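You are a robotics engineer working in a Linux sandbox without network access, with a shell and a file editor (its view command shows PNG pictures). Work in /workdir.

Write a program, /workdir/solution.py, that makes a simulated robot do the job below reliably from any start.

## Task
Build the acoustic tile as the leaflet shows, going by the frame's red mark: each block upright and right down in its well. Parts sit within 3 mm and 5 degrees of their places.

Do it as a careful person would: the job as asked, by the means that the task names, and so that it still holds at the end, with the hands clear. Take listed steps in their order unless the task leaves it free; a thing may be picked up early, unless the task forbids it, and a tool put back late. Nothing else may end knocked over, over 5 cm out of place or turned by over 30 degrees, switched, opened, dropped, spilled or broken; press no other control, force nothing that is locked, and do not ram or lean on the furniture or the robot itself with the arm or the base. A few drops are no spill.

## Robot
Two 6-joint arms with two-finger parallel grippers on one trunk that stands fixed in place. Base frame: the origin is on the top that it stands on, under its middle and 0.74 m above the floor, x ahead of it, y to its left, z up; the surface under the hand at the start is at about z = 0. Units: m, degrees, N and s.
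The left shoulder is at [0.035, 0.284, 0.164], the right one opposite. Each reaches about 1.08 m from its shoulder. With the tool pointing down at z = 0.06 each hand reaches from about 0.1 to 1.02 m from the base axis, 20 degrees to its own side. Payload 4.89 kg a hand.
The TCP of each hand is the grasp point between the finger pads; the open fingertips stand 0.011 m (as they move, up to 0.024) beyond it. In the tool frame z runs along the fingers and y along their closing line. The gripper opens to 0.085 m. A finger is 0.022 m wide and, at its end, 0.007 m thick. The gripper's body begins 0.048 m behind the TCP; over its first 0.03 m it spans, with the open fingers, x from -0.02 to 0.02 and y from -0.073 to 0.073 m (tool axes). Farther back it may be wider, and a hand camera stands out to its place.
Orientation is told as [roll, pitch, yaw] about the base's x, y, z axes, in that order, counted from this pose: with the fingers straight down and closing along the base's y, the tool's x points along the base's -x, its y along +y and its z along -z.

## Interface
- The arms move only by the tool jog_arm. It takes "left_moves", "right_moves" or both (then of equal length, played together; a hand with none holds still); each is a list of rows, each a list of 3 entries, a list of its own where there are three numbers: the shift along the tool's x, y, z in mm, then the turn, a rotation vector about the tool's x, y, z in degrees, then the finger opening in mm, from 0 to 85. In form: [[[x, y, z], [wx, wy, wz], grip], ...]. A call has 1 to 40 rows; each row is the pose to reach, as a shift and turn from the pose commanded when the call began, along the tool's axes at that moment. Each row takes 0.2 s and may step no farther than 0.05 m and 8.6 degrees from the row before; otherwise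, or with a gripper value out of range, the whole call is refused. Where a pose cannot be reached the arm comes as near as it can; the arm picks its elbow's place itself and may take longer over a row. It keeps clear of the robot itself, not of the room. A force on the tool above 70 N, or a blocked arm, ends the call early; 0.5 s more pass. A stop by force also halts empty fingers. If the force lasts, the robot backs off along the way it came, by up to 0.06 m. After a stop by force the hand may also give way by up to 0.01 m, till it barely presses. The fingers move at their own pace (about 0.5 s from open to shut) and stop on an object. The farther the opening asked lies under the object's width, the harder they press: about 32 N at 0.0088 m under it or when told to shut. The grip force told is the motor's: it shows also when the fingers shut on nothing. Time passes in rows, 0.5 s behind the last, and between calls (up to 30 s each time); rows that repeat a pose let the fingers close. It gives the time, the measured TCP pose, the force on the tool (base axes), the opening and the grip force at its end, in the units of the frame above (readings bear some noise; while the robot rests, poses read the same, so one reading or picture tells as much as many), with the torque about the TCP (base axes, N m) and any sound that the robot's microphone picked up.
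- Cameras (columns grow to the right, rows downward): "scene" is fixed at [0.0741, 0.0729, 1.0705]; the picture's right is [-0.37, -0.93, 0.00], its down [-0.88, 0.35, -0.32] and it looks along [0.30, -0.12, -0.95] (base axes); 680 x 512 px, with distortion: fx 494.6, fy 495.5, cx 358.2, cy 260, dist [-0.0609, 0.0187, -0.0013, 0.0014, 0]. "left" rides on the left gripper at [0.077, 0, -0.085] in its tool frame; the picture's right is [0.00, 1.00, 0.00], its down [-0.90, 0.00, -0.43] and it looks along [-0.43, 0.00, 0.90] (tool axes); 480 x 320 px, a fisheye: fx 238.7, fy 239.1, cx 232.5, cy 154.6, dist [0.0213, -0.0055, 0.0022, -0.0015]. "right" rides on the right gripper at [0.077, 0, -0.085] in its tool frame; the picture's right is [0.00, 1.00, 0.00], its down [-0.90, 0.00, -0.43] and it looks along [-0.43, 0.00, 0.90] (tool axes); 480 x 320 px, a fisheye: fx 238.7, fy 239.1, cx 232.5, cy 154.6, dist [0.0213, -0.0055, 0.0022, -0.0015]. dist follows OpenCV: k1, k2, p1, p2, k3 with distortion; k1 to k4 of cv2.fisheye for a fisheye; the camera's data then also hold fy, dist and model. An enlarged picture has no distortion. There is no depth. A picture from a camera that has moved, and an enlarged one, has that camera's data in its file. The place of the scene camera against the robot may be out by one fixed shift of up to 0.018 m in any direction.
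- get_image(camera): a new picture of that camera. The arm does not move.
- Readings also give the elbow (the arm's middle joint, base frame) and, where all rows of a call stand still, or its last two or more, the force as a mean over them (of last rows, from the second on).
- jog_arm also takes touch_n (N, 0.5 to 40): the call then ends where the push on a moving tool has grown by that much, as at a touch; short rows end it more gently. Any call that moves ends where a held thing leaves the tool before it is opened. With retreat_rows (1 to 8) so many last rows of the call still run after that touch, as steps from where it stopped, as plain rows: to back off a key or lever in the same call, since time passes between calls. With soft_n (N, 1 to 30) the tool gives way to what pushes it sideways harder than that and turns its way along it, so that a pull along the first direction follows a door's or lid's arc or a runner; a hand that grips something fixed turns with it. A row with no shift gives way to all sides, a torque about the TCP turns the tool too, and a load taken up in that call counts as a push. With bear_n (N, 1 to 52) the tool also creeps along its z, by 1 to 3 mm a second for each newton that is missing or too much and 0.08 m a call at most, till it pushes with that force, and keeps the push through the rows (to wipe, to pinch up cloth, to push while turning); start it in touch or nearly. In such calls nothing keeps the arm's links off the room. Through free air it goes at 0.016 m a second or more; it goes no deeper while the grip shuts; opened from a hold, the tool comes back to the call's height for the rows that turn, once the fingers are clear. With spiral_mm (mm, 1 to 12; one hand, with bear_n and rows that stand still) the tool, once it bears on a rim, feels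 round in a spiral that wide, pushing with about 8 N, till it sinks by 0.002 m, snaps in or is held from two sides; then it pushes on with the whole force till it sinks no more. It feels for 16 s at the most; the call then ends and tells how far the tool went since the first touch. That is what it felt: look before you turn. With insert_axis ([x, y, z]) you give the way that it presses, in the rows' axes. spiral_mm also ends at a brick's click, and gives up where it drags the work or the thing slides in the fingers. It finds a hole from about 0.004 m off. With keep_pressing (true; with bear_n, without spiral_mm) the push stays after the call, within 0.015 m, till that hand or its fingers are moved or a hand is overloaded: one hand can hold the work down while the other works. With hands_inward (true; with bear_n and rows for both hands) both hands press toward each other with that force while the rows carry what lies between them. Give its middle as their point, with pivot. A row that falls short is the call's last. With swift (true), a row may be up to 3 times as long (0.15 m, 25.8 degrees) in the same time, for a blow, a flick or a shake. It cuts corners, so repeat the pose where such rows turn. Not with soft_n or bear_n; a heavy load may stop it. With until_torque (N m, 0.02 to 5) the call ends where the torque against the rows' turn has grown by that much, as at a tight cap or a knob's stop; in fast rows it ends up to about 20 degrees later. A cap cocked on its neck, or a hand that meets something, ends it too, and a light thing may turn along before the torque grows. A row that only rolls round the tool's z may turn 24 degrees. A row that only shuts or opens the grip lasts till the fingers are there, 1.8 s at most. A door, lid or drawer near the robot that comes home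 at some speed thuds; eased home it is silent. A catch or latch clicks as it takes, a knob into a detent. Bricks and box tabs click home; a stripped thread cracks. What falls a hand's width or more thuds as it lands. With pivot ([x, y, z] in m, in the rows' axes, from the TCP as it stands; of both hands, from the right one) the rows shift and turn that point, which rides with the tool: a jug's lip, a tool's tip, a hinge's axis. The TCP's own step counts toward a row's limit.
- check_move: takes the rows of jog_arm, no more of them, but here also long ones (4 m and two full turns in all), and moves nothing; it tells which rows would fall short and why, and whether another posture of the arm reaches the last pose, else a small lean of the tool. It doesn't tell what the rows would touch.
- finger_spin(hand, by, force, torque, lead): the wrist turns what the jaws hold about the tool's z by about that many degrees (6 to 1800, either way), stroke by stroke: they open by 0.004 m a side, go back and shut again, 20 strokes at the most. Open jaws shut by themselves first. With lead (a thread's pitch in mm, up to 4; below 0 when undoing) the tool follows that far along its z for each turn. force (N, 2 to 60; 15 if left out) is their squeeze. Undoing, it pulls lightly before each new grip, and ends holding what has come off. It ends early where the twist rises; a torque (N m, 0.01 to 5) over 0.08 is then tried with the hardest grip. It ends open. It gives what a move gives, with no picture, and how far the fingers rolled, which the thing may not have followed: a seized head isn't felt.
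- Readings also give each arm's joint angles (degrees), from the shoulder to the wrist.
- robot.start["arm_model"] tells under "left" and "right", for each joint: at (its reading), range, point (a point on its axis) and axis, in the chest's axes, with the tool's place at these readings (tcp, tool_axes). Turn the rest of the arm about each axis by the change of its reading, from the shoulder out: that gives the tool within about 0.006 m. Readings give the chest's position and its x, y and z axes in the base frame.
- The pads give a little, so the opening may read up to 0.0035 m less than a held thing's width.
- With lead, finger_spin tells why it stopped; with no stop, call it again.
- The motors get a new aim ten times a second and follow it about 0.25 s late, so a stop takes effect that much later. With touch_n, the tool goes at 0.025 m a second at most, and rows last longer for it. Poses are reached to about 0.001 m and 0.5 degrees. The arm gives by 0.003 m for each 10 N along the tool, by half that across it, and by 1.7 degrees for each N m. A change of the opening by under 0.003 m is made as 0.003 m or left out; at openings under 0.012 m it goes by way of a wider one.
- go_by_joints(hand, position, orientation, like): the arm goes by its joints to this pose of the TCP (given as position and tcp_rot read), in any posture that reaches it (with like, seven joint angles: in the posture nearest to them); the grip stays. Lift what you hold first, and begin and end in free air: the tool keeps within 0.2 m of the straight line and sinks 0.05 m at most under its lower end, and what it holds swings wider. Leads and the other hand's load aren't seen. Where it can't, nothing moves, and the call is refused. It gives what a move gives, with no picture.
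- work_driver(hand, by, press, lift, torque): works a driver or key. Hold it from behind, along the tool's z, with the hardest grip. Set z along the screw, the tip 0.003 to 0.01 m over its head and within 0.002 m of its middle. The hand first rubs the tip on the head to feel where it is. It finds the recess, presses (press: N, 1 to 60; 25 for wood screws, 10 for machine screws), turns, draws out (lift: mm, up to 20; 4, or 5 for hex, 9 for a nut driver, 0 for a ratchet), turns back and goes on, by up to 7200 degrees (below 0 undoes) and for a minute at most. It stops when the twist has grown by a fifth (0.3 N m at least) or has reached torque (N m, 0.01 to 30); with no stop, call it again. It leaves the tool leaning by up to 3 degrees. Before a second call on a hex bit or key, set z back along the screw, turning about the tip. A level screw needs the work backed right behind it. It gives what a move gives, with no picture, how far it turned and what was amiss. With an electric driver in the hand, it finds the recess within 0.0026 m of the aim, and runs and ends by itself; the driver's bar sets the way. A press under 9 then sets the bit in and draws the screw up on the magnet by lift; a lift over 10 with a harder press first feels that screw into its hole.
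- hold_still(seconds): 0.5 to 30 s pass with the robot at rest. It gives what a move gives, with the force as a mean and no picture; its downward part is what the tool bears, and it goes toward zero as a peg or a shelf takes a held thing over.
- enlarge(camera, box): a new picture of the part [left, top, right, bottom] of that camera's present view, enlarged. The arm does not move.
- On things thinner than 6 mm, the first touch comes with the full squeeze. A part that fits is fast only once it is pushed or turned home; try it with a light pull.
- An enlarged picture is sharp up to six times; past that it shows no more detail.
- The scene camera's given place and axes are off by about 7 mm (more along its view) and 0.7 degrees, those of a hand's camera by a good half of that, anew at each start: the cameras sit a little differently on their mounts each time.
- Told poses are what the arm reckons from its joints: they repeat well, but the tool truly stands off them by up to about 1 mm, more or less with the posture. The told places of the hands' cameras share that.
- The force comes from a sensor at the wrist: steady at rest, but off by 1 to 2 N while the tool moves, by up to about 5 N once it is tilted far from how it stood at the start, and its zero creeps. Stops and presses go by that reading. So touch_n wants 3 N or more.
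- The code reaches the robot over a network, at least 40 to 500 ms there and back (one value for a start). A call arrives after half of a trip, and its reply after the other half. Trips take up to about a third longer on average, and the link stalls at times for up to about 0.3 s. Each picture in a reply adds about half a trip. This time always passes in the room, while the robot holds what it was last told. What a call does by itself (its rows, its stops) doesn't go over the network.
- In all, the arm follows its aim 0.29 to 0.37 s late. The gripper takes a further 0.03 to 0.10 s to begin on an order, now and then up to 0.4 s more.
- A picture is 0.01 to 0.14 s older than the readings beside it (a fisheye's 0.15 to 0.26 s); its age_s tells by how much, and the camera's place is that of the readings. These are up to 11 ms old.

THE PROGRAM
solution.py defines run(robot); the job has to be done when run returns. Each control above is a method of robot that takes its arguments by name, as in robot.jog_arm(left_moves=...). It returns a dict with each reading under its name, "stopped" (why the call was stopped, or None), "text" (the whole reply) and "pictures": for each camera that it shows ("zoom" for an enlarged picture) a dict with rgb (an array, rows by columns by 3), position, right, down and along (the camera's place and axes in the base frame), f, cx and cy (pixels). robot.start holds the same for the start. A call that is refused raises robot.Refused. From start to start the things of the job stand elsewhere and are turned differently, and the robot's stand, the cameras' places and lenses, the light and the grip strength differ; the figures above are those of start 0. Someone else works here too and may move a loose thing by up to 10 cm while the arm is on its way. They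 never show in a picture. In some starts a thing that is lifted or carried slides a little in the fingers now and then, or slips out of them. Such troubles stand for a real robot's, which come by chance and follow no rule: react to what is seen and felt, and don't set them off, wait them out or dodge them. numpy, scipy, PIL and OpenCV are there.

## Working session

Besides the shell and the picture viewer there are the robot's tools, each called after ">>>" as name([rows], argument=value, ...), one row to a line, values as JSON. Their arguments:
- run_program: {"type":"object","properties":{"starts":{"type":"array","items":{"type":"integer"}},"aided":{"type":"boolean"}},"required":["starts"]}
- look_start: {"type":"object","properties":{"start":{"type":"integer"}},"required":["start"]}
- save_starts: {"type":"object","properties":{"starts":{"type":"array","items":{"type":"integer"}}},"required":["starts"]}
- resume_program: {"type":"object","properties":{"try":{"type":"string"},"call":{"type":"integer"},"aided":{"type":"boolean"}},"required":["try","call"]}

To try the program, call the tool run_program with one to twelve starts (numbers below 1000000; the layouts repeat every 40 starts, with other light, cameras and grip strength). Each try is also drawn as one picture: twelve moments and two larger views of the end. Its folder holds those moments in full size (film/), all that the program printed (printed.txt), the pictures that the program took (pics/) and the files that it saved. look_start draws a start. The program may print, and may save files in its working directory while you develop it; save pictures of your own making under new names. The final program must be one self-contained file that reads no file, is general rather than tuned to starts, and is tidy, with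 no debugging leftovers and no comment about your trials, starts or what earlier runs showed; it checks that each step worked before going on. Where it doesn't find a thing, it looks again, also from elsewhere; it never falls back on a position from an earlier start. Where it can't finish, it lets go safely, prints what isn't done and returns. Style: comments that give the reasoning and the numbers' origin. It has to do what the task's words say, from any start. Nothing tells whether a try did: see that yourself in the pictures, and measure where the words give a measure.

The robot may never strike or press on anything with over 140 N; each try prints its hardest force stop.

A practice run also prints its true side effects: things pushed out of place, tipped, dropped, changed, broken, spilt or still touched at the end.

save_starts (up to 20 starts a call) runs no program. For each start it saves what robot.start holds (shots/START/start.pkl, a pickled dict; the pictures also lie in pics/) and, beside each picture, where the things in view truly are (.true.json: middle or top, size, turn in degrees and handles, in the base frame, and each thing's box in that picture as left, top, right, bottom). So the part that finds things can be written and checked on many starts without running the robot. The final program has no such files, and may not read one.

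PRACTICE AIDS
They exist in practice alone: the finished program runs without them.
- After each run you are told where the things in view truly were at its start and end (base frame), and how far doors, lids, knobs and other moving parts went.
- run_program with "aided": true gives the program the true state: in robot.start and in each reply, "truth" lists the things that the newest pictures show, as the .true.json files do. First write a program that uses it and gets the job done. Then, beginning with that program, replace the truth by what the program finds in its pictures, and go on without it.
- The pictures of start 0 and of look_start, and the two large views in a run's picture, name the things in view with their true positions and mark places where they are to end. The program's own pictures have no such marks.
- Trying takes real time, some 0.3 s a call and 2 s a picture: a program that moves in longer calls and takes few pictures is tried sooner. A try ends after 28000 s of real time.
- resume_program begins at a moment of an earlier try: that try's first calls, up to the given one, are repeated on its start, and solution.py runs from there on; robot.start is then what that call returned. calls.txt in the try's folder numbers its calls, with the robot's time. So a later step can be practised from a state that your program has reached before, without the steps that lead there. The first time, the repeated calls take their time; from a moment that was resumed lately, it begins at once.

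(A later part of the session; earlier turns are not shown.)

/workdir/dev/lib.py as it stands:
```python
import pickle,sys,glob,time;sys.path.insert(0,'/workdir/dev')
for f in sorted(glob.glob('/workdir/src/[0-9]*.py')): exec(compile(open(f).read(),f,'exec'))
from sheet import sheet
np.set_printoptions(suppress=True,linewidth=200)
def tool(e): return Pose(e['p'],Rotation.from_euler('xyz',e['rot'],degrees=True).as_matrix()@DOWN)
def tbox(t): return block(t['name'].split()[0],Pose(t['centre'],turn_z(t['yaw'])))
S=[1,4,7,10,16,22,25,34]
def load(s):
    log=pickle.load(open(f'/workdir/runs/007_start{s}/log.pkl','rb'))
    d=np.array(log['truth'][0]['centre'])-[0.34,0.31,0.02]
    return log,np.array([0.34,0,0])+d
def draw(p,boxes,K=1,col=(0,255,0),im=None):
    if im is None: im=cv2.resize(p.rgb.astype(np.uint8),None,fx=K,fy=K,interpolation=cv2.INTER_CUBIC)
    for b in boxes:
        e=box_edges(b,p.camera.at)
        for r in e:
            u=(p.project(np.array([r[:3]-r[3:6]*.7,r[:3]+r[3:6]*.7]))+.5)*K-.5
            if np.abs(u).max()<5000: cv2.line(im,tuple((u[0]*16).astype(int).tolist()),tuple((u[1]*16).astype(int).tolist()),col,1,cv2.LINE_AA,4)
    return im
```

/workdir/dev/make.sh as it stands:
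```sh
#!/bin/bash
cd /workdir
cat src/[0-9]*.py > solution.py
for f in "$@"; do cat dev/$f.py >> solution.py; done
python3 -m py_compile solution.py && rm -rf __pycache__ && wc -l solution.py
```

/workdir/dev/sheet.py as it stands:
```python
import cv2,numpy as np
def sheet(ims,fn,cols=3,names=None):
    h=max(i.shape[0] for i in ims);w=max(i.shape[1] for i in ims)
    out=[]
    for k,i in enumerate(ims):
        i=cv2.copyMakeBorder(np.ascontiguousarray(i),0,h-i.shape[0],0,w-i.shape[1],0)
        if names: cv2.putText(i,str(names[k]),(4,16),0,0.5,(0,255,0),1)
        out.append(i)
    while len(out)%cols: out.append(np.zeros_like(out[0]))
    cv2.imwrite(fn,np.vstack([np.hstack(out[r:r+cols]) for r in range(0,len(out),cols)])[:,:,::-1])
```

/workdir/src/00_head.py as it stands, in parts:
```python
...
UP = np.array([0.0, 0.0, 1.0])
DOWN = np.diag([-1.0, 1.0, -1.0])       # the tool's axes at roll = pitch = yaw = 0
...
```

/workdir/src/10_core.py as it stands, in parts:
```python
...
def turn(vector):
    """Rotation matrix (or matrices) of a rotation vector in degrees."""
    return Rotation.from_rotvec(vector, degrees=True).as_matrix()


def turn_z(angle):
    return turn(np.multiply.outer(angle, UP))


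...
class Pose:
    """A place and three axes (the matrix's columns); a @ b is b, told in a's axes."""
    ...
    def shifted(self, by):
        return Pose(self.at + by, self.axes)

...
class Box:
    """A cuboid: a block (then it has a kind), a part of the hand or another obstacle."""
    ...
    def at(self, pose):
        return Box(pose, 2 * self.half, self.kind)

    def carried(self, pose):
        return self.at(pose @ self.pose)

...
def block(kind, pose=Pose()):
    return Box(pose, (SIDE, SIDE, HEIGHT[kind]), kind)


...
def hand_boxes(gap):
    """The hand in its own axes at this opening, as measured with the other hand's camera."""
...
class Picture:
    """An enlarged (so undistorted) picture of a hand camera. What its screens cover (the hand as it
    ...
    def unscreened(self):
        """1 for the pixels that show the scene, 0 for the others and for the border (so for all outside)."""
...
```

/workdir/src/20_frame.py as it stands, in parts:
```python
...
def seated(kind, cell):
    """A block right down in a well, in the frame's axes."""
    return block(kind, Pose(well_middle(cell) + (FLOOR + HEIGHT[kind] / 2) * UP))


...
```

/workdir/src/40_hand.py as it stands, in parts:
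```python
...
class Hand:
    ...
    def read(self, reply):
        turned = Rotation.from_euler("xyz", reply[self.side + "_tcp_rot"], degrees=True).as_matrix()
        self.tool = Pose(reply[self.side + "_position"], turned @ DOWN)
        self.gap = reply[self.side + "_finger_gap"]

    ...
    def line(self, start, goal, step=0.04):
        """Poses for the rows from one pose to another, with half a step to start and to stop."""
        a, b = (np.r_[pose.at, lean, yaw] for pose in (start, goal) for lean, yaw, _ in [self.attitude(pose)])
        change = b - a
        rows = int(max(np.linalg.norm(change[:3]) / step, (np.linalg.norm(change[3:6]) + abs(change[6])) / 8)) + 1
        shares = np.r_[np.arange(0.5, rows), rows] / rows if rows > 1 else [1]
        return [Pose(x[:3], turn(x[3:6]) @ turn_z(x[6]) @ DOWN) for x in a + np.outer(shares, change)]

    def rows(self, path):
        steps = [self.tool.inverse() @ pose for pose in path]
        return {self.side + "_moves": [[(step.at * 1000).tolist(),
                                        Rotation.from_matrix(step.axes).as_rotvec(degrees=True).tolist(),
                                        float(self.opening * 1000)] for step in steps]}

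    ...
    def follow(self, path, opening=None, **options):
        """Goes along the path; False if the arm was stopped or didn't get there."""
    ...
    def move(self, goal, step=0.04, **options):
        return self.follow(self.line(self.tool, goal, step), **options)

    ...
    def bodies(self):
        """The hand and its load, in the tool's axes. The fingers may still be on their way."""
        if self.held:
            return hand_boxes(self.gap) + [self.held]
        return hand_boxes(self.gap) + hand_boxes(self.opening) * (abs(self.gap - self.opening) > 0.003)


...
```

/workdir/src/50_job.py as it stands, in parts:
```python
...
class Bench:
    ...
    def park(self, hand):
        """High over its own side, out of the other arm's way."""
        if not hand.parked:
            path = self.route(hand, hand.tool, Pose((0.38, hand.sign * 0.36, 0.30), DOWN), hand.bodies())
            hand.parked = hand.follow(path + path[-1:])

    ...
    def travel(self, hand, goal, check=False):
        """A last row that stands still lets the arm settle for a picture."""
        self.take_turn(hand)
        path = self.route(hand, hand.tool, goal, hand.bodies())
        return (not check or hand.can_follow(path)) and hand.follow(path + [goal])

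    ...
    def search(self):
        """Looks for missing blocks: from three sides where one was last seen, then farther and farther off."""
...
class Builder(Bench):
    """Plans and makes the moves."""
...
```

>>> run_program(starts=[0,1], aided=true)

```text
start 0: the program ran to its end; ended at 3 s after 2 calls; force stops 0; side effects: none; picture: runs/008_start0/film.png
truly, at the start (base frame, m): cream block middle [0.34, 0.31, 0.02], turned -85.0 degrees; cream block middle [0.263, 0.39, 0.02], turned -90.0 degrees; cream block middle [0.34, -0.23, 0.02], turned -84.0 degrees; cream block middle [0.263, -0.39, 0.02], turned -95.0 degrees; orange block middle [0.34, 0.39, 0.03], turned -89.0 degrees; orange block middle [0.263, 0.23, 0.03], turned -92.0 degrees; orange block middle [0.34, -0.39, 0.03], turned -86.0 degrees; orange block middle [0.263, -0.23, 0.03], turned -94.0 degrees; blue block middle [0.417, 0.31, 0.04], turned -86.0 degrees; blue block middle [0.34, 0.23, 0.04], turned -89.0 degrees; blue block middle [0.417, -0.23, 0.04], turned -85.0 degrees; blue block middle [0.34, -0.31, 0.04], turned -90.0 degrees; brown block middle [0.417, 0.39, 0.05], turned -91.0 degrees; brown block middle [0.417, 0.23, 0.05], turned -87.0 degrees; brown block middle [0.417, -0.31, 0.05], turned -84.0 degrees; brown block middle [0.417, -0.39, 0.05], turned -92.0 degrees
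truly, at the end (base frame, m): cream block middle [0.34, 0.31, 0.02], turned -85.0 degrees; cream block middle [0.263, 0.39, 0.02], turned -90.0 degrees; cream block middle [0.34, -0.23, 0.02], turned -84.0 degrees; cream block middle [0.263, -0.39, 0.02], turned -95.0 degrees; orange block middle [0.34, 0.39, 0.03], turned -89.0 degrees; orange block middle [0.263, 0.23, 0.03], turned -92.0 degrees; orange block middle [0.34, -0.39, 0.03], turned -86.0 degrees; orange block middle [0.263, -0.23, 0.03], turned -94.0 degrees; blue block middle [0.417, 0.31, 0.04], turned -86.0 degrees; blue block middle [0.34, 0.23, 0.04], turned -89.0 degrees; blue block middle [0.417, -0.23, 0.04], turned -85.0 degrees; blue block middle [0.34, -0.31, 0.04], turned -90.0 degrees; brown block middle [0.417, 0.39, 0.05], turned -91.0 degrees; brown block middle [0.417, 0.23, 0.05], turned -87.0 degrees; brown block middle [0.417, -0.31, 0.05], turned -84.0 degrees; brown block middle [0.417, -0.39, 0.05], turned -92.0 degrees
Traceback (most recent call last):
  File "solution.py", line 1374, in run
    try: _run(_Robot(robot))
         ~~~~^^^^^^^^^^^^^^^
  File "solution.py", line 1293, in run
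    builder.build()
    ~~~~~~~~~~~~~^^
  File "solution.py", line 1263, in build
    self.survey()
    ~~~~~~~~~~~^^
  File "solution.py", line 1336, in new
    t = _time.process_time(); out = old(*a, **k); _ST["dt"] = _time.process_time() - t
                                    ~~~^^^^^^^^^
  File "solution.py", line 938, in survey
    left.wood = wood_colour(self.find_frame(left), self.frame)
                            ~~~~~~~~~~~~~~~^^^^^^
  File "solution.py", line 1336, in new
    t = _time.process_time(); out = old(*a, **k); _ST["dt"] = _time.process_time() - t
                                    ~~~^^^^^^^^^
  File "solution.py", line 899, in find_frame
    picture = self.view(hand, middle + (shift + (0.30,)), yaw)
  File "solution.py", line 891, in view
    if abs(hand.attitude(pose)[2]) < ROLL and self.travel(hand, pose, check=True):
                                              ~~~~~~~~~~~^^^^^^^^^^^^^^^^^^^^^^^^
  File "solution.py", line 876, in travel
    self.take_turn(hand)
    ~~~~~~~~~~~~~~^^^^^^
  File "solution.py", line 872, in take_turn
    self.park(self.hands[self.hands[0] is hand])
    ~~~~~~~~~^^^^^^^^^^^^^^^^^^^^^^^^^^^^^^^^^^^
  File "solution.py", line 868, in park
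    path = self.route(hand, hand.tool, Pose((0.38, hand.sign * 0.36, 0.30), DOWN), hand.bodies())
  File "solution.py", line 855, in route
    return hand.line(start, a) * (height > start.at[2]) + across + hand.line(b, goal) * (height > goal.at[2])
           ~~~~~~~~~~~~~~~~~~~~^~~~~~~~~~~~~~~~~~~~~~~~
TypeError: can't multiply sequence by non-int of type 'numpy.bool'
[   2.5 #2] real 3 cpu 1

start 1: the program ran to its end; ended at 3 s after 2 calls; force stops 0; side effects: none; picture: runs/008_start1/film.png
truly, at the start (base frame, m): cream block middle [0.34, 0.36, 0.02], turned -85.0 degrees; cream block middle [0.263, 0.44, 0.02], turned -90.0 degrees; cream block middle [0.34, -0.18, 0.02], turned -84.0 degrees; cream block middle [0.263, -0.34, 0.02], turned -95.0 degrees; orange block middle [0.34, 0.44, 0.03], turned -89.0 degrees; orange block middle [0.263, 0.28, 0.03], turned -92.0 degrees; orange block middle [0.34, -0.34, 0.03], turned -86.0 degrees; orange block middle [0.263, -0.18, 0.03], turned -94.0 degrees; blue block middle [0.417, 0.36, 0.04], turned -86.0 degrees; blue block middle [0.34, 0.28, 0.04], turned -89.0 degrees; blue block middle [0.417, -0.18, 0.04], turned -85.0 degrees; blue block middle [0.34, -0.26, 0.04], turned -90.0 degrees; brown block middle [0.431, 0.445, 0.05], turned 75.0 degrees; brown block middle [0.417, 0.28, 0.05], turned -87.0 degrees; brown block middle [0.417, -0.26, 0.05], turned -84.0 degrees; brown block middle [0.417, -0.34, 0.05], turned -92.0 degrees
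truly, at the end (base frame, m): cream block middle [0.34, 0.36, 0.02], turned -85.0 degrees; cream block middle [0.263, 0.44, 0.02], turned -90.0 degrees; cream block middle [0.34, -0.18, 0.02], turned -84.0 degrees; cream block middle [0.263, -0.34, 0.02], turned -95.0 degrees; orange block middle [0.34, 0.44, 0.03], turned -89.0 degrees; orange block middle [0.263, 0.28, 0.03], turned -92.0 degrees; orange block middle [0.34, -0.34, 0.03], turned -86.0 degrees; orange block middle [0.263, -0.18, 0.03], turned -94.0 degrees; blue block middle [0.417, 0.36, 0.04], turned -86.0 degrees; blue block middle [0.34, 0.28, 0.04], turned -89.0 degrees; blue block middle [0.417, -0.18, 0.04], turned -85.0 degrees; blue block middle [0.34, -0.26, 0.04], turned -90.0 degrees; brown block middle [0.431, 0.445, 0.05], turned 75.0 degrees; brown block middle [0.417, 0.28, 0.05], turned -87.0 degrees; brown block middle [0.417, -0.26, 0.05], turned -84.0 degrees; brown block middle [0.417, -0.34, 0.05], turned -92.0 degrees
Traceback (most recent call last):
  File "solution.py", line 1374, in run
    try: _run(_Robot(robot))
         ~~~~^^^^^^^^^^^^^^^
  File "solution.py", line 1293, in run
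    builder.build()
    ~~~~~~~~~~~~~^^
  File "solution.py", line 1263, in build
    self.survey()
    ~~~~~~~~~~~^^
  File "solution.py", line 1336, in new
    t = _time.process_time(); out = old(*a, **k); _ST["dt"] = _time.process_time() - t
                                    ~~~^^^^^^^^^
  File "solution.py", line 938, in survey
    left.wood = wood_colour(self.find_frame(left), self.frame)
                            ~~~~~~~~~~~~~~~^^^^^^
  File "solution.py", line 1336, in new
    t = _time.process_time(); out = old(*a, **k); _ST["dt"] = _time.process_time() - t
                                    ~~~^^^^^^^^^
  File "solution.py", line 899, in find_frame
    picture = self.view(hand, middle + (shift + (0.30,)), yaw)
  File "solution.py", line 891, in view
    if abs(hand.attitude(pose)[2]) < ROLL and self.travel(hand, pose, check=True):
                                              ~~~~~~~~~~~^^^^^^^^^^^^^^^^^^^^^^^^
  File "solution.py", line 876, in travel
    self.take_turn(hand)
    ~~~~~~~~~~~~~~^^^^^^
  File "solution.py", line 872, in take_turn
    self.park(self.hands[self.hands[0] is hand])
    ~~~~~~~~~^^^^^^^^^^^^^^^^^^^^^^^^^^^^^^^^^^^
  File "solution.py", line 868, in park
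    path = self.route(hand, hand.tool, Pose((0.38, hand.sign * 0.36, 0.30), DOWN), hand.bodies())
  File "solution.py", line 855, in route
    return hand.line(start, a) * (height > start.at[2]) + across + hand.line(b, goal) * (height > goal.at[2])
           ~~~~~~~~~~~~~~~~~~~~^~~~~~~~~~~~~~~~~~~~~~~~
TypeError: can't multiply sequence by non-int of type 'numpy.bool'
[   3.0 #2] real 4 cpu 1
```

```bash
cd /workdir && python3 - <<'EOF'
p='/workdir/src/50_job.py';s=open(p).read()
s=s.replace('''        return hand.line(start, a) * (height > start.at[2]) + across + hand.line(b, goal) * (height > goal.at[2])''','''        return hand.line(start, a) + across + hand.line(b, goal)''')
s=s.replace('''        """A last row that stands still lets the arm settle for a picture."""
''','').replace("and hand.follow(path + [goal])","and hand.follow(path + [goal])    # a still row, for a picture")
open(p,'w').write(s)
p='/workdir/src/40_hand.py';s=open(p).read()
s=s.replace('''        if self.held:
            return hand_boxes(self.gap) + [self.held]
        return hand_boxes(self.gap) + hand_boxes(self.opening) * (abs(self.gap - self.opening) > 0.003)''','''        return hand_boxes(self.gap) + ([self.held] if self.held else hand_boxes(self.opening))''')
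open(p,'w').write(s)
EOF
dev/make.sh debug
```

```text
1373 solution.py
```

>>> run_program(starts=[0], aided=true)

```text
start 0: the program ran to its end; ended at 132 s after 84 calls; force stops 0; side effects: none; picture: runs/009_start0/film.png
truly, at the start (base frame, m): cream block middle [0.34, 0.31, 0.02], turned -85.0 degrees; cream block middle [0.263, 0.39, 0.02], turned -90.0 degrees; cream block middle [0.34, -0.23, 0.02], turned -84.0 degrees; cream block middle [0.263, -0.39, 0.02], turned -95.0 degrees; orange block middle [0.34, 0.39, 0.03], turned -89.0 degrees; orange block middle [0.263, 0.23, 0.03], turned -92.0 degrees; orange block middle [0.34, -0.39, 0.03], turned -86.0 degrees; orange block middle [0.263, -0.23, 0.03], turned -94.0 degrees; blue block middle [0.417, 0.31, 0.04], turned -86.0 degrees; blue block middle [0.34, 0.23, 0.04], turned -89.0 degrees; blue block middle [0.417, -0.23, 0.04], turned -85.0 degrees; blue block middle [0.34, -0.31, 0.04], turned -90.0 degrees; brown block middle [0.417, 0.39, 0.05], turned -91.0 degrees; brown block middle [0.417, 0.23, 0.05], turned -87.0 degrees; brown block middle [0.417, -0.31, 0.05], turned -84.0 degrees; brown block middle [0.417, -0.39, 0.05], turned -92.0 degrees
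truly, at the end (base frame, m): cream block middle [0.318, 0.067, 0.031], turned -90.0 degrees; cream block middle [0.263, 0.39, 0.02], turned -90.0 degrees; cream block middle [0.34, -0.23, 0.02], turned -84.0 degrees; cream block middle [0.263, -0.39, 0.02], turned -95.0 degrees; orange block middle [0.34, 0.39, 0.03], turned -89.0 degrees; orange block middle [0.263, 0.23, 0.03], turned -92.0 degrees; orange block middle [0.34, -0.39, 0.03], turned -86.0 degrees; orange block middle [0.263, -0.23, 0.03], turned -94.0 degrees; blue block middle [0.417, 0.31, 0.04], turned -86.0 degrees; blue block middle [0.34, 0.23, 0.04], turned -89.0 degrees; blue block middle [0.417, -0.23, 0.04], turned -85.0 degrees; blue block middle [0.34, -0.31, 0.04], turned -90.0 degrees; brown block middle [0.417, 0.39, 0.05], turned -91.0 degrees; brown block middle [0.417, 0.23, 0.05], turned -87.0 degrees; brown block middle [0.417, -0.31, 0.05], turned -84.0 degrees; brown block middle [0.417, -0.39, 0.05], turned -92.0 degrees
5] check: left hand would fall short: row 11 (row 11: the arm would meet the robot's body; short by 0.025 m and 0.0 degrees; another posture of the arm reaches the last pose)
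[  84.1 #56] plan  3.0s left cream@[340.3, 309.2, 19.2] tilt0.0 yaw5 cost 3.6 tilt 0 yaw 5 open 49 held [0.0, 0.0, 24.6]
[  96.2 #61]   held moved [1.3, 0.6, -21.5] turn 46.0 merit 0.73 in tool [1.5, 0.5, 3.1] ERR[-0.5, -0.0, 20.8] truetilt 0
[  98.4 #62]   PICK FAILED 0.0492
[  98.4 #62] SEARCH ['cream'] [0.34058257 0.30946871 0.01929307]
[ 101.1 #65]   discover 1 0.2s ['cream@[340.2, 309.0, 19.1] tilt0.0 yaw5 ERR[0.2, -1.0, -0.9] truetilt 0'] []
[ 101.1 #65] SEARCHED, missing []
[ 101.1 #66] check: left hand would fall short: row 5, 6, 7, 8 (row 5: the arm would meet the robot's body; short by 0.01 m and 0.0 degrees; another posture of the arm reaches the last pose)
[ 101.1 #67] check: left hand would fall short: row 11 (row 11: the arm would meet the robot's body; short by 0.025 m and 0.0 degrees; another posture of the arm reaches the last pose)
[ 101.1 #68] check: left hand would fall short: row 11 (row 11: the arm would meet the robot's body; short by 0.025 m and 0.0 degrees; another posture of the arm reaches the last pose)
[ 101.1 #69] plan  2.4s left cream@[340.2, 309.0, 19.1] tilt0.0 yaw5 cost 3.6 tilt 0 yaw 5 open 49 held [0.0, 0.0, 24.6]
[ 112.1 #74]   held moved [0.2, -0.3, -0.6] turn 0.1 merit 0.80 in tool [-0.1, -0.4, 23.5] ERR[0.5, -0.7, -0.1] truetilt 0
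[ 115.9 #76]   picked 0.04
[ 120.1 #79]   held moved [-8.6, -0.0, -4.3] turn 44.7 merit 1.00 in tool [-8.6, -0.0, 19.6] ERR[9.0, -0.4, 3.5] truetilt 0
[ 120.1 #79]   frame [340.4, -0.4, 0.0] 0.1 share 1.00 seen 46
Not finished: no free place was found for a cream block. Still to do (rows from the red mark, columns from the right): cream in row 1, column 1; blue in row 1, column 2; orange in row 1, column 3; brown in row 1, column 4; brown in row 2, column 1; orange in row 2, column 2; blue in row 2, column 3; cream in row 2, column 4; orange in row 3, column 1; brown in row 3, column 2; cream in row 3, column 3; blue in row 3, column 4; blue in row 4, column 1; cream in row 4, column 2; brown in row 4, column 3; orange in row 4, column 4.
[ 123.6 #80] STOP stopped in row 8 (left hand): the force on the tool changed by as much as was asked; the commanded pose now lies on the row's line [0.3194, 0.0656, 0.0663] [-0.4, 0.2, -0.6] 0.04
[ 127.1 #83]   let go; filled 0 loose 15 MISSING ['cream']
[ 131.9 #84] real 186 cpu 21
```

```bash
cd /workdir && cut -c1-230 runs/009_start0/printed.txt | head -30; cat > dev/rl.py <<'EOF'
exec(open('/workdir/dev/lib.py').read())
def runlog(name): return pickle.load(open(f'/workdir/runs/{name}/log.pkl','rb'))
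def rpic(e): return Picture(e['data'],Pose(*e['tool']),e['gap'],Pose(*e['mount']),e['wood'],[Box(Pose(a,b),2*h) for a,b,h in e['leaflet']])
def rloose(e): return [block(k,Pose(a,b)) for k,a,b in e['loose']]
def rtruth(e): return [tbox(t) for t in e['truth'] or [] if 'block' in t['name']]
def show(name,ns,fn='/tmp/a.png',cols=3,mask=False):
    L=runlog(name);ims=[];names=[]
    for e in L:
        if e['n'] in ns:
            p=rpic(e);B=rloose(e)
            if e['frame']: B+=[seated(k,c).carried(Pose(*e['frame'])) for c,k in e['filled'].items()]
            if e['held']: B.append(block(e['held'][0],p.tool@Pose(*e['held'][1:])))
            im=(p.rgb*(0.5+0.5*p.unscreened[...,None]) if mask else p.rgb).astype(np.uint8)
            ims.append(draw(p,B,im=im));names.append(e['n'])
    sheet(ims,fn,cols,names)
EOF
python3 -c "
exec(open('dev/rl.py').read())
print([e['n'] for e in runlog('009_start0')])
show('009_start0',[58,61,71,74,79,83],mask=True)"
```

```text
[   5.8 #4] check: every row is in reach
[   9.5 #6] find_frame [335.2, -6.1, -0.0] 0.0
[  28.9 #18] calibrated left [3.8, 3.6, 0.3] [175. 150. 113.] frame [340.2, -0.5, 0.0] 0.0
[  53.5 #31] calibrated right [-2.8, 2.6, -3.3] [164. 138. 107.] frame [340.3, -1.1, 0.0] -0.4
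[  59.2 #34] survey 16 missing [] cr bl or br br or bl cr or br cr bl bl cr br or clutter 1
[  59.2 #35] check: right hand would fall short: row 6, 7, 8, 9 (row 6: the arm would meet the robot's body; short by 0.015 m and 0.0 degrees; another posture of the arm reaches the last pos
[  59.2 #36] check: right hand would fall short: row 11, 12, 13, 14, 15 (row 11: the arm would meet the robot's body; short by 0.052 m and 0.0 degrees; another posture of the arm reaches the
[  59.2 #37] check: right hand would fall short: row 10, 11, 12, 13, 14 (row 10: the arm would meet the robot's body; short by 0.052 m and 0.0 degrees; another posture of the arm reaches the
[  59.2 #38] check: right hand would fall short: row 9, 10, 11, 12, 13, 14 (row 9: joint 6 at its end (1 is at the shoulder); short by 0.003 m and 34.0 degrees; another posture of the arm re
[  67.6 #40] check: left hand would fall short: row 6, 7, 8, 9 (row 6: the arm would meet the robot's body; short by 0.003 m and 0.0 degrees; another posture of the arm reaches the last pose
[  67.6 #41] check: left hand would fall short: row 13 (row 13: the arm would meet the robot's body; short by 0.025 m and 0.0 degrees; another posture of the arm reaches the last pose)
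[  67.6 #42] check: left hand would fall short: row 13 (row 13: the arm would meet the robot's body; short by 0.025 m and 0.0 degrees; another posture of the arm reaches the last pose)
[  67.6 #43] plan  6.6s left cream@[340.0, 308.7, 18.5] tilt0.0 yaw5 cost 5.1 tilt 0 yaw 5 open 49 held [0.0, 0.0, 24.6]
[  79.2 #48]   held moved [1.3, -0.2, -5.6] turn 22.2 merit 0.80 in tool [1.6, -0.3, 18.4] ERR[-0.6, -0.7, 4.7] truetilt 0
[  81.3 #49]   PICK FAILED 0.0492
[  81.3 #49] SEARCH ['cream'] [0.34072645 0.30960195 0.01903395]
[  84.1 #52]   discover 1 0.3s ['cream@[340.3, 309.2, 19.2] tilt0.0 yaw5 ERR[0.3, -0.8, -0.8] truetilt 0'] []
[  84.1 #52] SEARCHED, missing []
[  84.1 #53] check: left hand would fall short: row 5, 6, 7, 8 (row 5: the arm would meet the robot's body; short by 0.01 m and 0.0 degrees; another posture of the arm reaches the last pose)
[  84.1 #54] check: left hand would fall short: row 11 (row 11: the arm would meet the robot's body; short by 0.025 m and 0.0 degrees; another posture of the arm reaches the last pose)
[  84.1 #55] check: left hand would fall short: row 11 (row 11: the arm would meet the robot's body; short by 0.025 m and 0.0 degrees; another posture of the arm reaches the last pose)
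[  84.1 #56] plan  3.0s left cream@[340.3, 309.2, 19.2] tilt0.0 yaw5 cost 3.6 tilt 0 yaw 5 open 49 held [0.0, 0.0, 24.6]
[  96.2 #61]   held moved [1.3, 0.6, -21.5] turn 46.0 merit 0.73 in tool [1.5, 0.5, 3.1] ERR[-0.5, -0.0, 20.8] truetilt 0
[  98.4 #62]   PICK FAILED 0.0492
[  98.4 #62] SEARCH ['cream'] [0.34058257 0.30946871 0.01929307]
[ 101.1 #65]   discover 1 0.2s ['cream@[340.2, 309.0, 19.1] tilt0.0 yaw5 ERR[0.2, -1.0, -0.9] truetilt 0'] []
[ 101.1 #65] SEARCHED, missing []
[ 101.1 #66] check: left hand would fall short: row 5, 6, 7, 8 (row 5: the arm would meet the robot's body; short by 0.01 m and 0.0 degrees; another posture of the arm reaches the last pose)
[ 101.1 #67] check: left hand would fall short: row 11 (row 11: the arm would meet the robot's body; short by 0.025 m and 0.0 degrees; another posture of the arm reaches the last pose)
[ 101.1 #68] check: left hand would fall short: row 11 (row 11: the arm would meet the robot's body; short by 0.025 m and 0.0 degrees; another posture of the arm reaches the last pose)
[6, 9, 12, 15, 18, 21, 25, 28, 31, 34, 45, 48, 52, 58, 61, 65, 71, 74, 79, 83]
```

View /tmp/a.png

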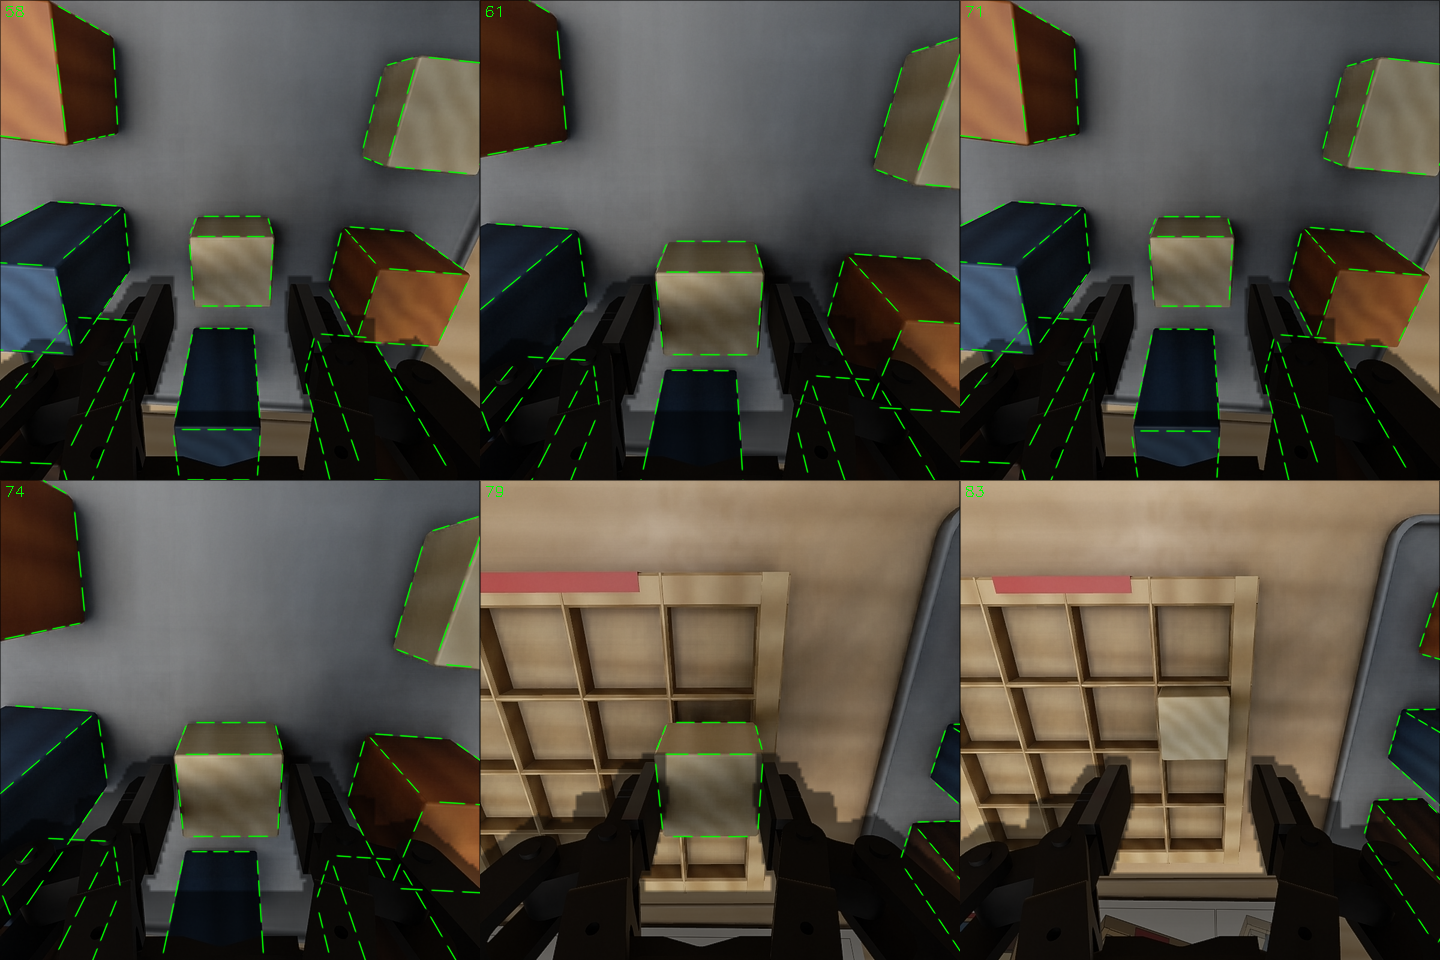

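```bash
cd /workdir && cat > dev/reach.py <<'EOF'


import re
def run(robot):
    B=Builder(robot)
    for h in B.hands: h.move(h.tool.shifted(max(0.34 - h.tool.at[2], 0) * UP))
    for h in B.hands: B.park(h)
    h=B.hands[int(robot.start['left_position'][1]>0.3)]
    for z in (0.045,0.13):
      for y in (0.34,0.39,0.44,0.49):
        for lean in ((0,0),(0,15),(0,30),(15,0),(-15,0)):
            out=[]
            for yaw in (0,90,180,-90):
                R=turn((lean[0]*h.sign,lean[1],0))@turn_z(yaw*h.sign)@DOWN
                first=Pose((0.36,h.sign*y,z),R)
                pre=h.line(h.tool,first)[::-5][::-1]
                xs=np.arange(0.32,0.165,-0.005)[:40-len(pre)]
                path=pre+[Pose((x,h.sign*y,z),R) for x in xs]
                t=robot.check_move(**h.rows(path))['text']
                m=re.search(r'\(row (\d+): ([^;]*)',t)
                if not m: out.append('ok');continue
                k=int(m[1])-1-len(pre)
                out.append((f'{xs[k]:.3f}' if k>=0 else 'pre')+('b' if 'body' in m[2] else ' '+m[2][:12]))
            print(h.side,z,y,lean,out,flush=True)
EOF
dev/make.sh reach
```

```text
1323 solution.py
```

>>> run_program(starts=[0,7], aided=true)

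```text
start 0: the program ran to its end; ended at 50 s after 164 calls; force stops 0; side effects: none; picture: runs/010_start0/film.png
truly, at the start (base frame, m): cream block middle [0.34, 0.31, 0.02], turned -85.0 degrees; cream block middle [0.263, 0.39, 0.02], turned -90.0 degrees; cream block middle [0.34, -0.23, 0.02], turned -84.0 degrees; cream block middle [0.263, -0.39, 0.02], turned -95.0 degrees; orange block middle [0.34, 0.39, 0.03], turned -89.0 degrees; orange block middle [0.263, 0.23, 0.03], turned -92.0 degrees; orange block middle [0.34, -0.39, 0.03], turned -86.0 degrees; orange block middle [0.263, -0.23, 0.03], turned -94.0 degrees; blue block middle [0.417, 0.31, 0.04], turned -86.0 degrees; blue block middle [0.34, 0.23, 0.04], turned -89.0 degrees; blue block middle [0.417, -0.23, 0.04], turned -85.0 degrees; blue block middle [0.34, -0.31, 0.04], turned -90.0 degrees; brown block middle [0.417, 0.39, 0.05], turned -91.0 degrees; brown block middle [0.417, 0.23, 0.05], turned -87.0 degrees; brown block middle [0.417, -0.31, 0.05], turned -84.0 degrees; brown block middle [0.417, -0.39, 0.05], turned -92.0 degrees
truly, at the end (base frame, m): cream block middle [0.34, 0.31, 0.02], turned -85.0 degrees; cream block middle [0.263, 0.39, 0.02], turned -90.0 degrees; cream block middle [0.34, -0.23, 0.02], turned -84.0 degrees; cream block middle [0.263, -0.39, 0.02], turned -95.0 degrees; orange block middle [0.34, 0.39, 0.03], turned -89.0 degrees; orange block middle [0.263, 0.23, 0.03], turned -92.0 degrees; orange block middle [0.34, -0.39, 0.03], turned -86.0 degrees; orange block middle [0.263, -0.23, 0.03], turned -94.0 degrees; blue block middle [0.417, 0.31, 0.04], turned -86.0 degrees; blue block middle [0.34, 0.23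, 0.04], turned -89.0 degrees; blue block middle [0.417, -0.23, 0.04], turned -85.0 degrees; blue block middle [0.34, -0.31, 0.04], turned -90.0 degrees; brown block middle [0.417, 0.39, 0.05], turned -91.0 degrees; brown block middle [0.417, 0.23, 0.05], turned -87.0 degrees; brown block middle [0.417, -0.31, 0.05], turned -84.0 degrees; brown block middle [0.417, -0.39, 0.05], turned -92.0 degrees
t 0.045 0.34 (-15, 0) ['0.290b', '0.280b', 'pre joint 6 at i', '0.280b']
left 0.045 0.39 (0, 0) ['0.285b', '0.285b', '0.285b', '0.285b']
left 0.045 0.39 (0, 15) ['0.220b', '0.210b', 'pre joint 6 at i', '0.210b']
left 0.045 0.39 (0, 30) ['0.180b', '0.200b', 'pre joint 6 at i', '0.200b']
left 0.045 0.39 (15, 0) ['0.285b', '0.285b', '0.285b', '0.285b']
left 0.045 0.39 (-15, 0) ['0.280b', '0.275b', '0.275b', '0.275b']
left 0.045 0.44 (0, 0) ['0.290b', '0.290b', '0.290b', '0.290b']
left 0.045 0.44 (0, 15) ['0.210b', '0.215b', 'pre joint 6 at i', '0.215b']
left 0.045 0.44 (0, 30) ['0.175b', '0.210b', 'pre joint 6 at i', '0.210b']
left 0.045 0.44 (15, 0) ['0.300b', '0.300b', 'pre joint 6 at i', '0.300b']
left 0.045 0.44 (-15, 0) ['0.260b', '0.265b', '0.260b', '0.255b']
left 0.045 0.49 (0, 0) ['0.280b', '0.280b', '0.280b', '0.280b']
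left 0.045 0.49 (0, 15) ['0.205b', '0.215b', 'pre joint 6 at i', '0.205b']
left 0.045 0.49 (0, 30) ['0.170b', '0.175b', 'pre joint 6 at i', '0.175b']
left 0.045 0.49 (15, 0) ['0.305b', '0.305b', '0.305b', '0.305b']
left 0.045 0.49 (-15, 0) ['0.245b', '0.255b', '0.245b', '0.235b']
left 0.13 0.34 (0, 0) ['0.245b', '0.250b', '0.220b', '0.250b']
left 0.13 0.34 (0, 15) ['0.190b', '0.225b', 'pre joint 6 at i', '0.225b']
left 0.13 0.34 (0, 30) ['0.185b', '0.205b', 'pre joint 6 at i', '0.205b']
left 0.13 0.34 (15, 0) ['0.205b', '0.205b', 'pre joint 6 at i', '0.205b']
left 0.13 0.34 (-15, 0) ['0.270b', '0.280b', 'pre joint 6 at i', '0.280b']
left 0.13 0.39 (0, 0) ['0.240b', '0.255b', '0.240b', '0.255b']
left 0.13 0.39 (0, 15) ['0.210b', '0.215b', 'pre joint 6 at i', '0.215b']
left 0.13 0.39 (0, 30) ['0.195b', '0.190b', 'pre joint 6 at i', '0.190b']
left 0.13 0.39 (15, 0) ['0.220b', '0.215b', '0.200b', '0.215b']
left 0.13 0.39 (-15, 0) ['0.260b', '0.280b', '0.260b', '0.280b']
left 0.13 0.44 (0, 0) ['0.260b', '0.260b', '0.260b', '0.260b']
left 0.13 0.44 (0, 15) ['0.220b', '0.210b', 'pre joint 6 at i', '0.210b']
left 0.13 0.44 (0, 30) ['0.190b', '0.190b', 'pre joint 6 at i', '0.190b']
left 0.13 0.44 (15, 0) ['0.230b', '0.225b', 'pre joint 6 at i', '0.220b']
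left 0.13 0.44 (-15, 0) ['0.260b', '0.260b', '0.260b', '0.260b']
left 0.13 0.49 (0, 0) ['0.250b', '0.240b', '0.250b', '0.235b']
left 0.13 0.49 (0, 15) ['0.210b', '0.200b', 'pre joint 6 at i', '0.180b']
left 0.13 0.49 (0, 30) ['0.170b', 'ok', 'pre joint 6 at i', 'ok']
left 0.13 0.49 (15, 0) ['0.255b', '0.255b', '0.255b', '0.255b']
left 0.13 0.49 (-15, 0) ['0.255b', '0.225b', '0.255b', '0.215b']

start 7: the program ran to its end; ended at 76 s after 164 calls; force stops 0; side effects: none; picture: runs/010_start7/film.png
truly, at the start (base frame, m): cream block middle [0.34, 0.41, 0.02], turned -85.0 degrees; cream block middle [0.263, 0.49, 0.02], turned -90.0 degrees; cream block middle [0.34, -0.13, 0.02], turned -84.0 degrees; cream block middle [0.263, -0.29, 0.02], turned -95.0 degrees; orange block middle [0.34, 0.49, 0.03], turned -89.0 degrees; orange block middle [0.263, 0.33, 0.03], turned -92.0 degrees; orange block middle [0.34, -0.29, 0.03], turned -86.0 degrees; orange block middle [0.263, -0.13, 0.03], turned -94.0 degrees; blue block middle [0.417, 0.41, 0.04], turned -86.0 degrees; blue block middle [0.34, 0.33, 0.04], turned -89.0 degrees; blue block middle [0.417, -0.13, 0.04], turned -85.0 degrees; blue block middle [0.34, -0.21, 0.04], turned -90.0 degrees; brown block middle [0.417, 0.49, 0.05], turned -91.0 degrees; brown block middle [0.417, 0.33, 0.05], turned -87.0 degrees; brown block middle [0.417, -0.21, 0.05], turned -84.0 degrees; brown block middle [0.417, -0.29, 0.05], turned -92.0 degrees
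truly, at the end (base frame, m): cream block middle [0.34, 0.41, 0.02], turned -85.0 degrees; cream block middle [0.263, 0.49, 0.02], turned -90.0 degrees; cream block middle [0.34, -0.13, 0.02], turned -84.0 degrees; cream block middle [0.263, -0.29, 0.02], turned -95.0 degrees; orange block middle [0.34, 0.49, 0.03], turned -89.0 degrees; orange block middle [0.263, 0.33, 0.03], turned -92.0 degrees; orange block middle [0.34, -0.29, 0.03], turned -86.0 degrees; orange block middle [0.263, -0.13, 0.03], turned -94.0 degrees; blue block middle [0.417, 0.41, 0.04], turned -86.0 degrees; blue block middle [0.34, 0.33, 0.04], turned -89.0 degrees; blue block middle [0.417, -0.13, 0.04], turned -85.0 degrees; blue block middle [0.34, -0.21, 0.04], turned -90.0 degrees; brown block middle [0.417, 0.49, 0.05], turned -91.0 degrees; brown block middle [0.417, 0.33, 0.05], turned -87.0 degrees; brown block middle [0.417, -0.21, 0.05], turned -84.0 degrees; brown block middle [0.417, -0.29, 0.05], turned -92.0 degrees
ight 0.045 0.34 (0, 30) ['0.195b', '0.195b', '0.170b', '0.195b']
right 0.045 0.34 (15, 0) ['0.250b', '0.250b', 'pre joint 6 at i', '0.250b']
right 0.045 0.34 (-15, 0) ['0.290b', '0.280b', '0.280b', '0.280b']
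right 0.045 0.39 (0, 0) ['0.285b', '0.285b', '0.285b', '0.285b']
right 0.045 0.39 (0, 15) ['0.220b', '0.210b', '0.205b', '0.210b']
right 0.045 0.39 (0, 30) ['0.180b', '0.200b', '0.175b', '0.200b']
right 0.045 0.39 (15, 0) ['0.285b', '0.285b', '0.285b', '0.285b']
right 0.045 0.39 (-15, 0) ['0.280b', '0.275b', '0.275b', '0.275b']
right 0.045 0.44 (0, 0) ['0.290b', '0.290b', '0.290b', '0.290b']
right 0.045 0.44 (0, 15) ['0.210b', '0.215b', '0.210b', '0.215b']
right 0.045 0.44 (0, 30) ['0.175b', '0.210b', '0.170b', '0.210b']
right 0.045 0.44 (15, 0) ['0.300b', '0.300b', '0.300b', '0.300b']
right 0.045 0.44 (-15, 0) ['0.260b', '0.265b', '0.260b', '0.255b']
right 0.045 0.49 (0, 0) ['0.280b', '0.280b', '0.280b', '0.280b']
right 0.045 0.49 (0, 15) ['0.205b', '0.215b', '0.205b', '0.205b']
right 0.045 0.49 (0, 30) ['0.170b', '0.175b', '0.170b', '0.175b']
right 0.045 0.49 (15, 0) ['0.305b', '0.305b', '0.305b', '0.305b']
right 0.045 0.49 (-15, 0) ['0.245b', '0.255b', '0.245b', '0.235b']
right 0.13 0.34 (0, 0) ['0.245b', '0.250b', '0.220b', '0.250b']
right 0.13 0.34 (0, 15) ['0.190b', '0.225b', '0.190b', '0.225b']
right 0.13 0.34 (0, 30) ['0.185b', '0.205b', '0.185b', '0.205b']
right 0.13 0.34 (15, 0) ['0.205b', '0.205b', 'pre joint 6 at i', '0.205b']
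right 0.13 0.34 (-15, 0) ['0.270b', '0.280b', '0.250b', '0.280b']
right 0.13 0.39 (0, 0) ['0.240b', '0.255b', '0.240b', '0.255b']
right 0.13 0.39 (0, 15) ['0.210b', '0.215b', '0.210b', '0.215b']
right 0.13 0.39 (0, 30) ['0.195b', '0.190b', '0.195b', '0.190b']
right 0.13 0.39 (15, 0) ['0.220b', '0.215b', '0.200b', '0.215b']
right 0.13 0.39 (-15, 0) ['0.260b', '0.280b', '0.260b', '0.280b']
right 0.13 0.44 (0, 0) ['0.260b', '0.260b', '0.260b', '0.260b']
right 0.13 0.44 (0, 15) ['0.220b', '0.210b', '0.220b', '0.210b']
right 0.13 0.44 (0, 30) ['0.190b', '0.190b', '0.190b', '0.190b']
right 0.13 0.44 (15, 0) ['0.230b', '0.230b', '0.225b', '0.220b']
right 0.13 0.44 (-15, 0) ['0.260b', '0.260b', '0.260b', '0.260b']
right 0.13 0.49 (0, 0) ['0.250b', '0.240b', '0.250b', '0.235b']
right 0.13 0.49 (0, 15) ['0.210b', '0.200b', '0.210b', '0.180b']
right 0.13 0.49 (0, 30) ['0.170b', 'ok', '0.170b', 'ok']
right 0.13 0.49 (15, 0) ['0.255b', '0.255b', '0.255b', '0.255b']
right 0.13 0.49 (-15, 0) ['0.255b', '0.225b', '0.255b', '0.215b']
```

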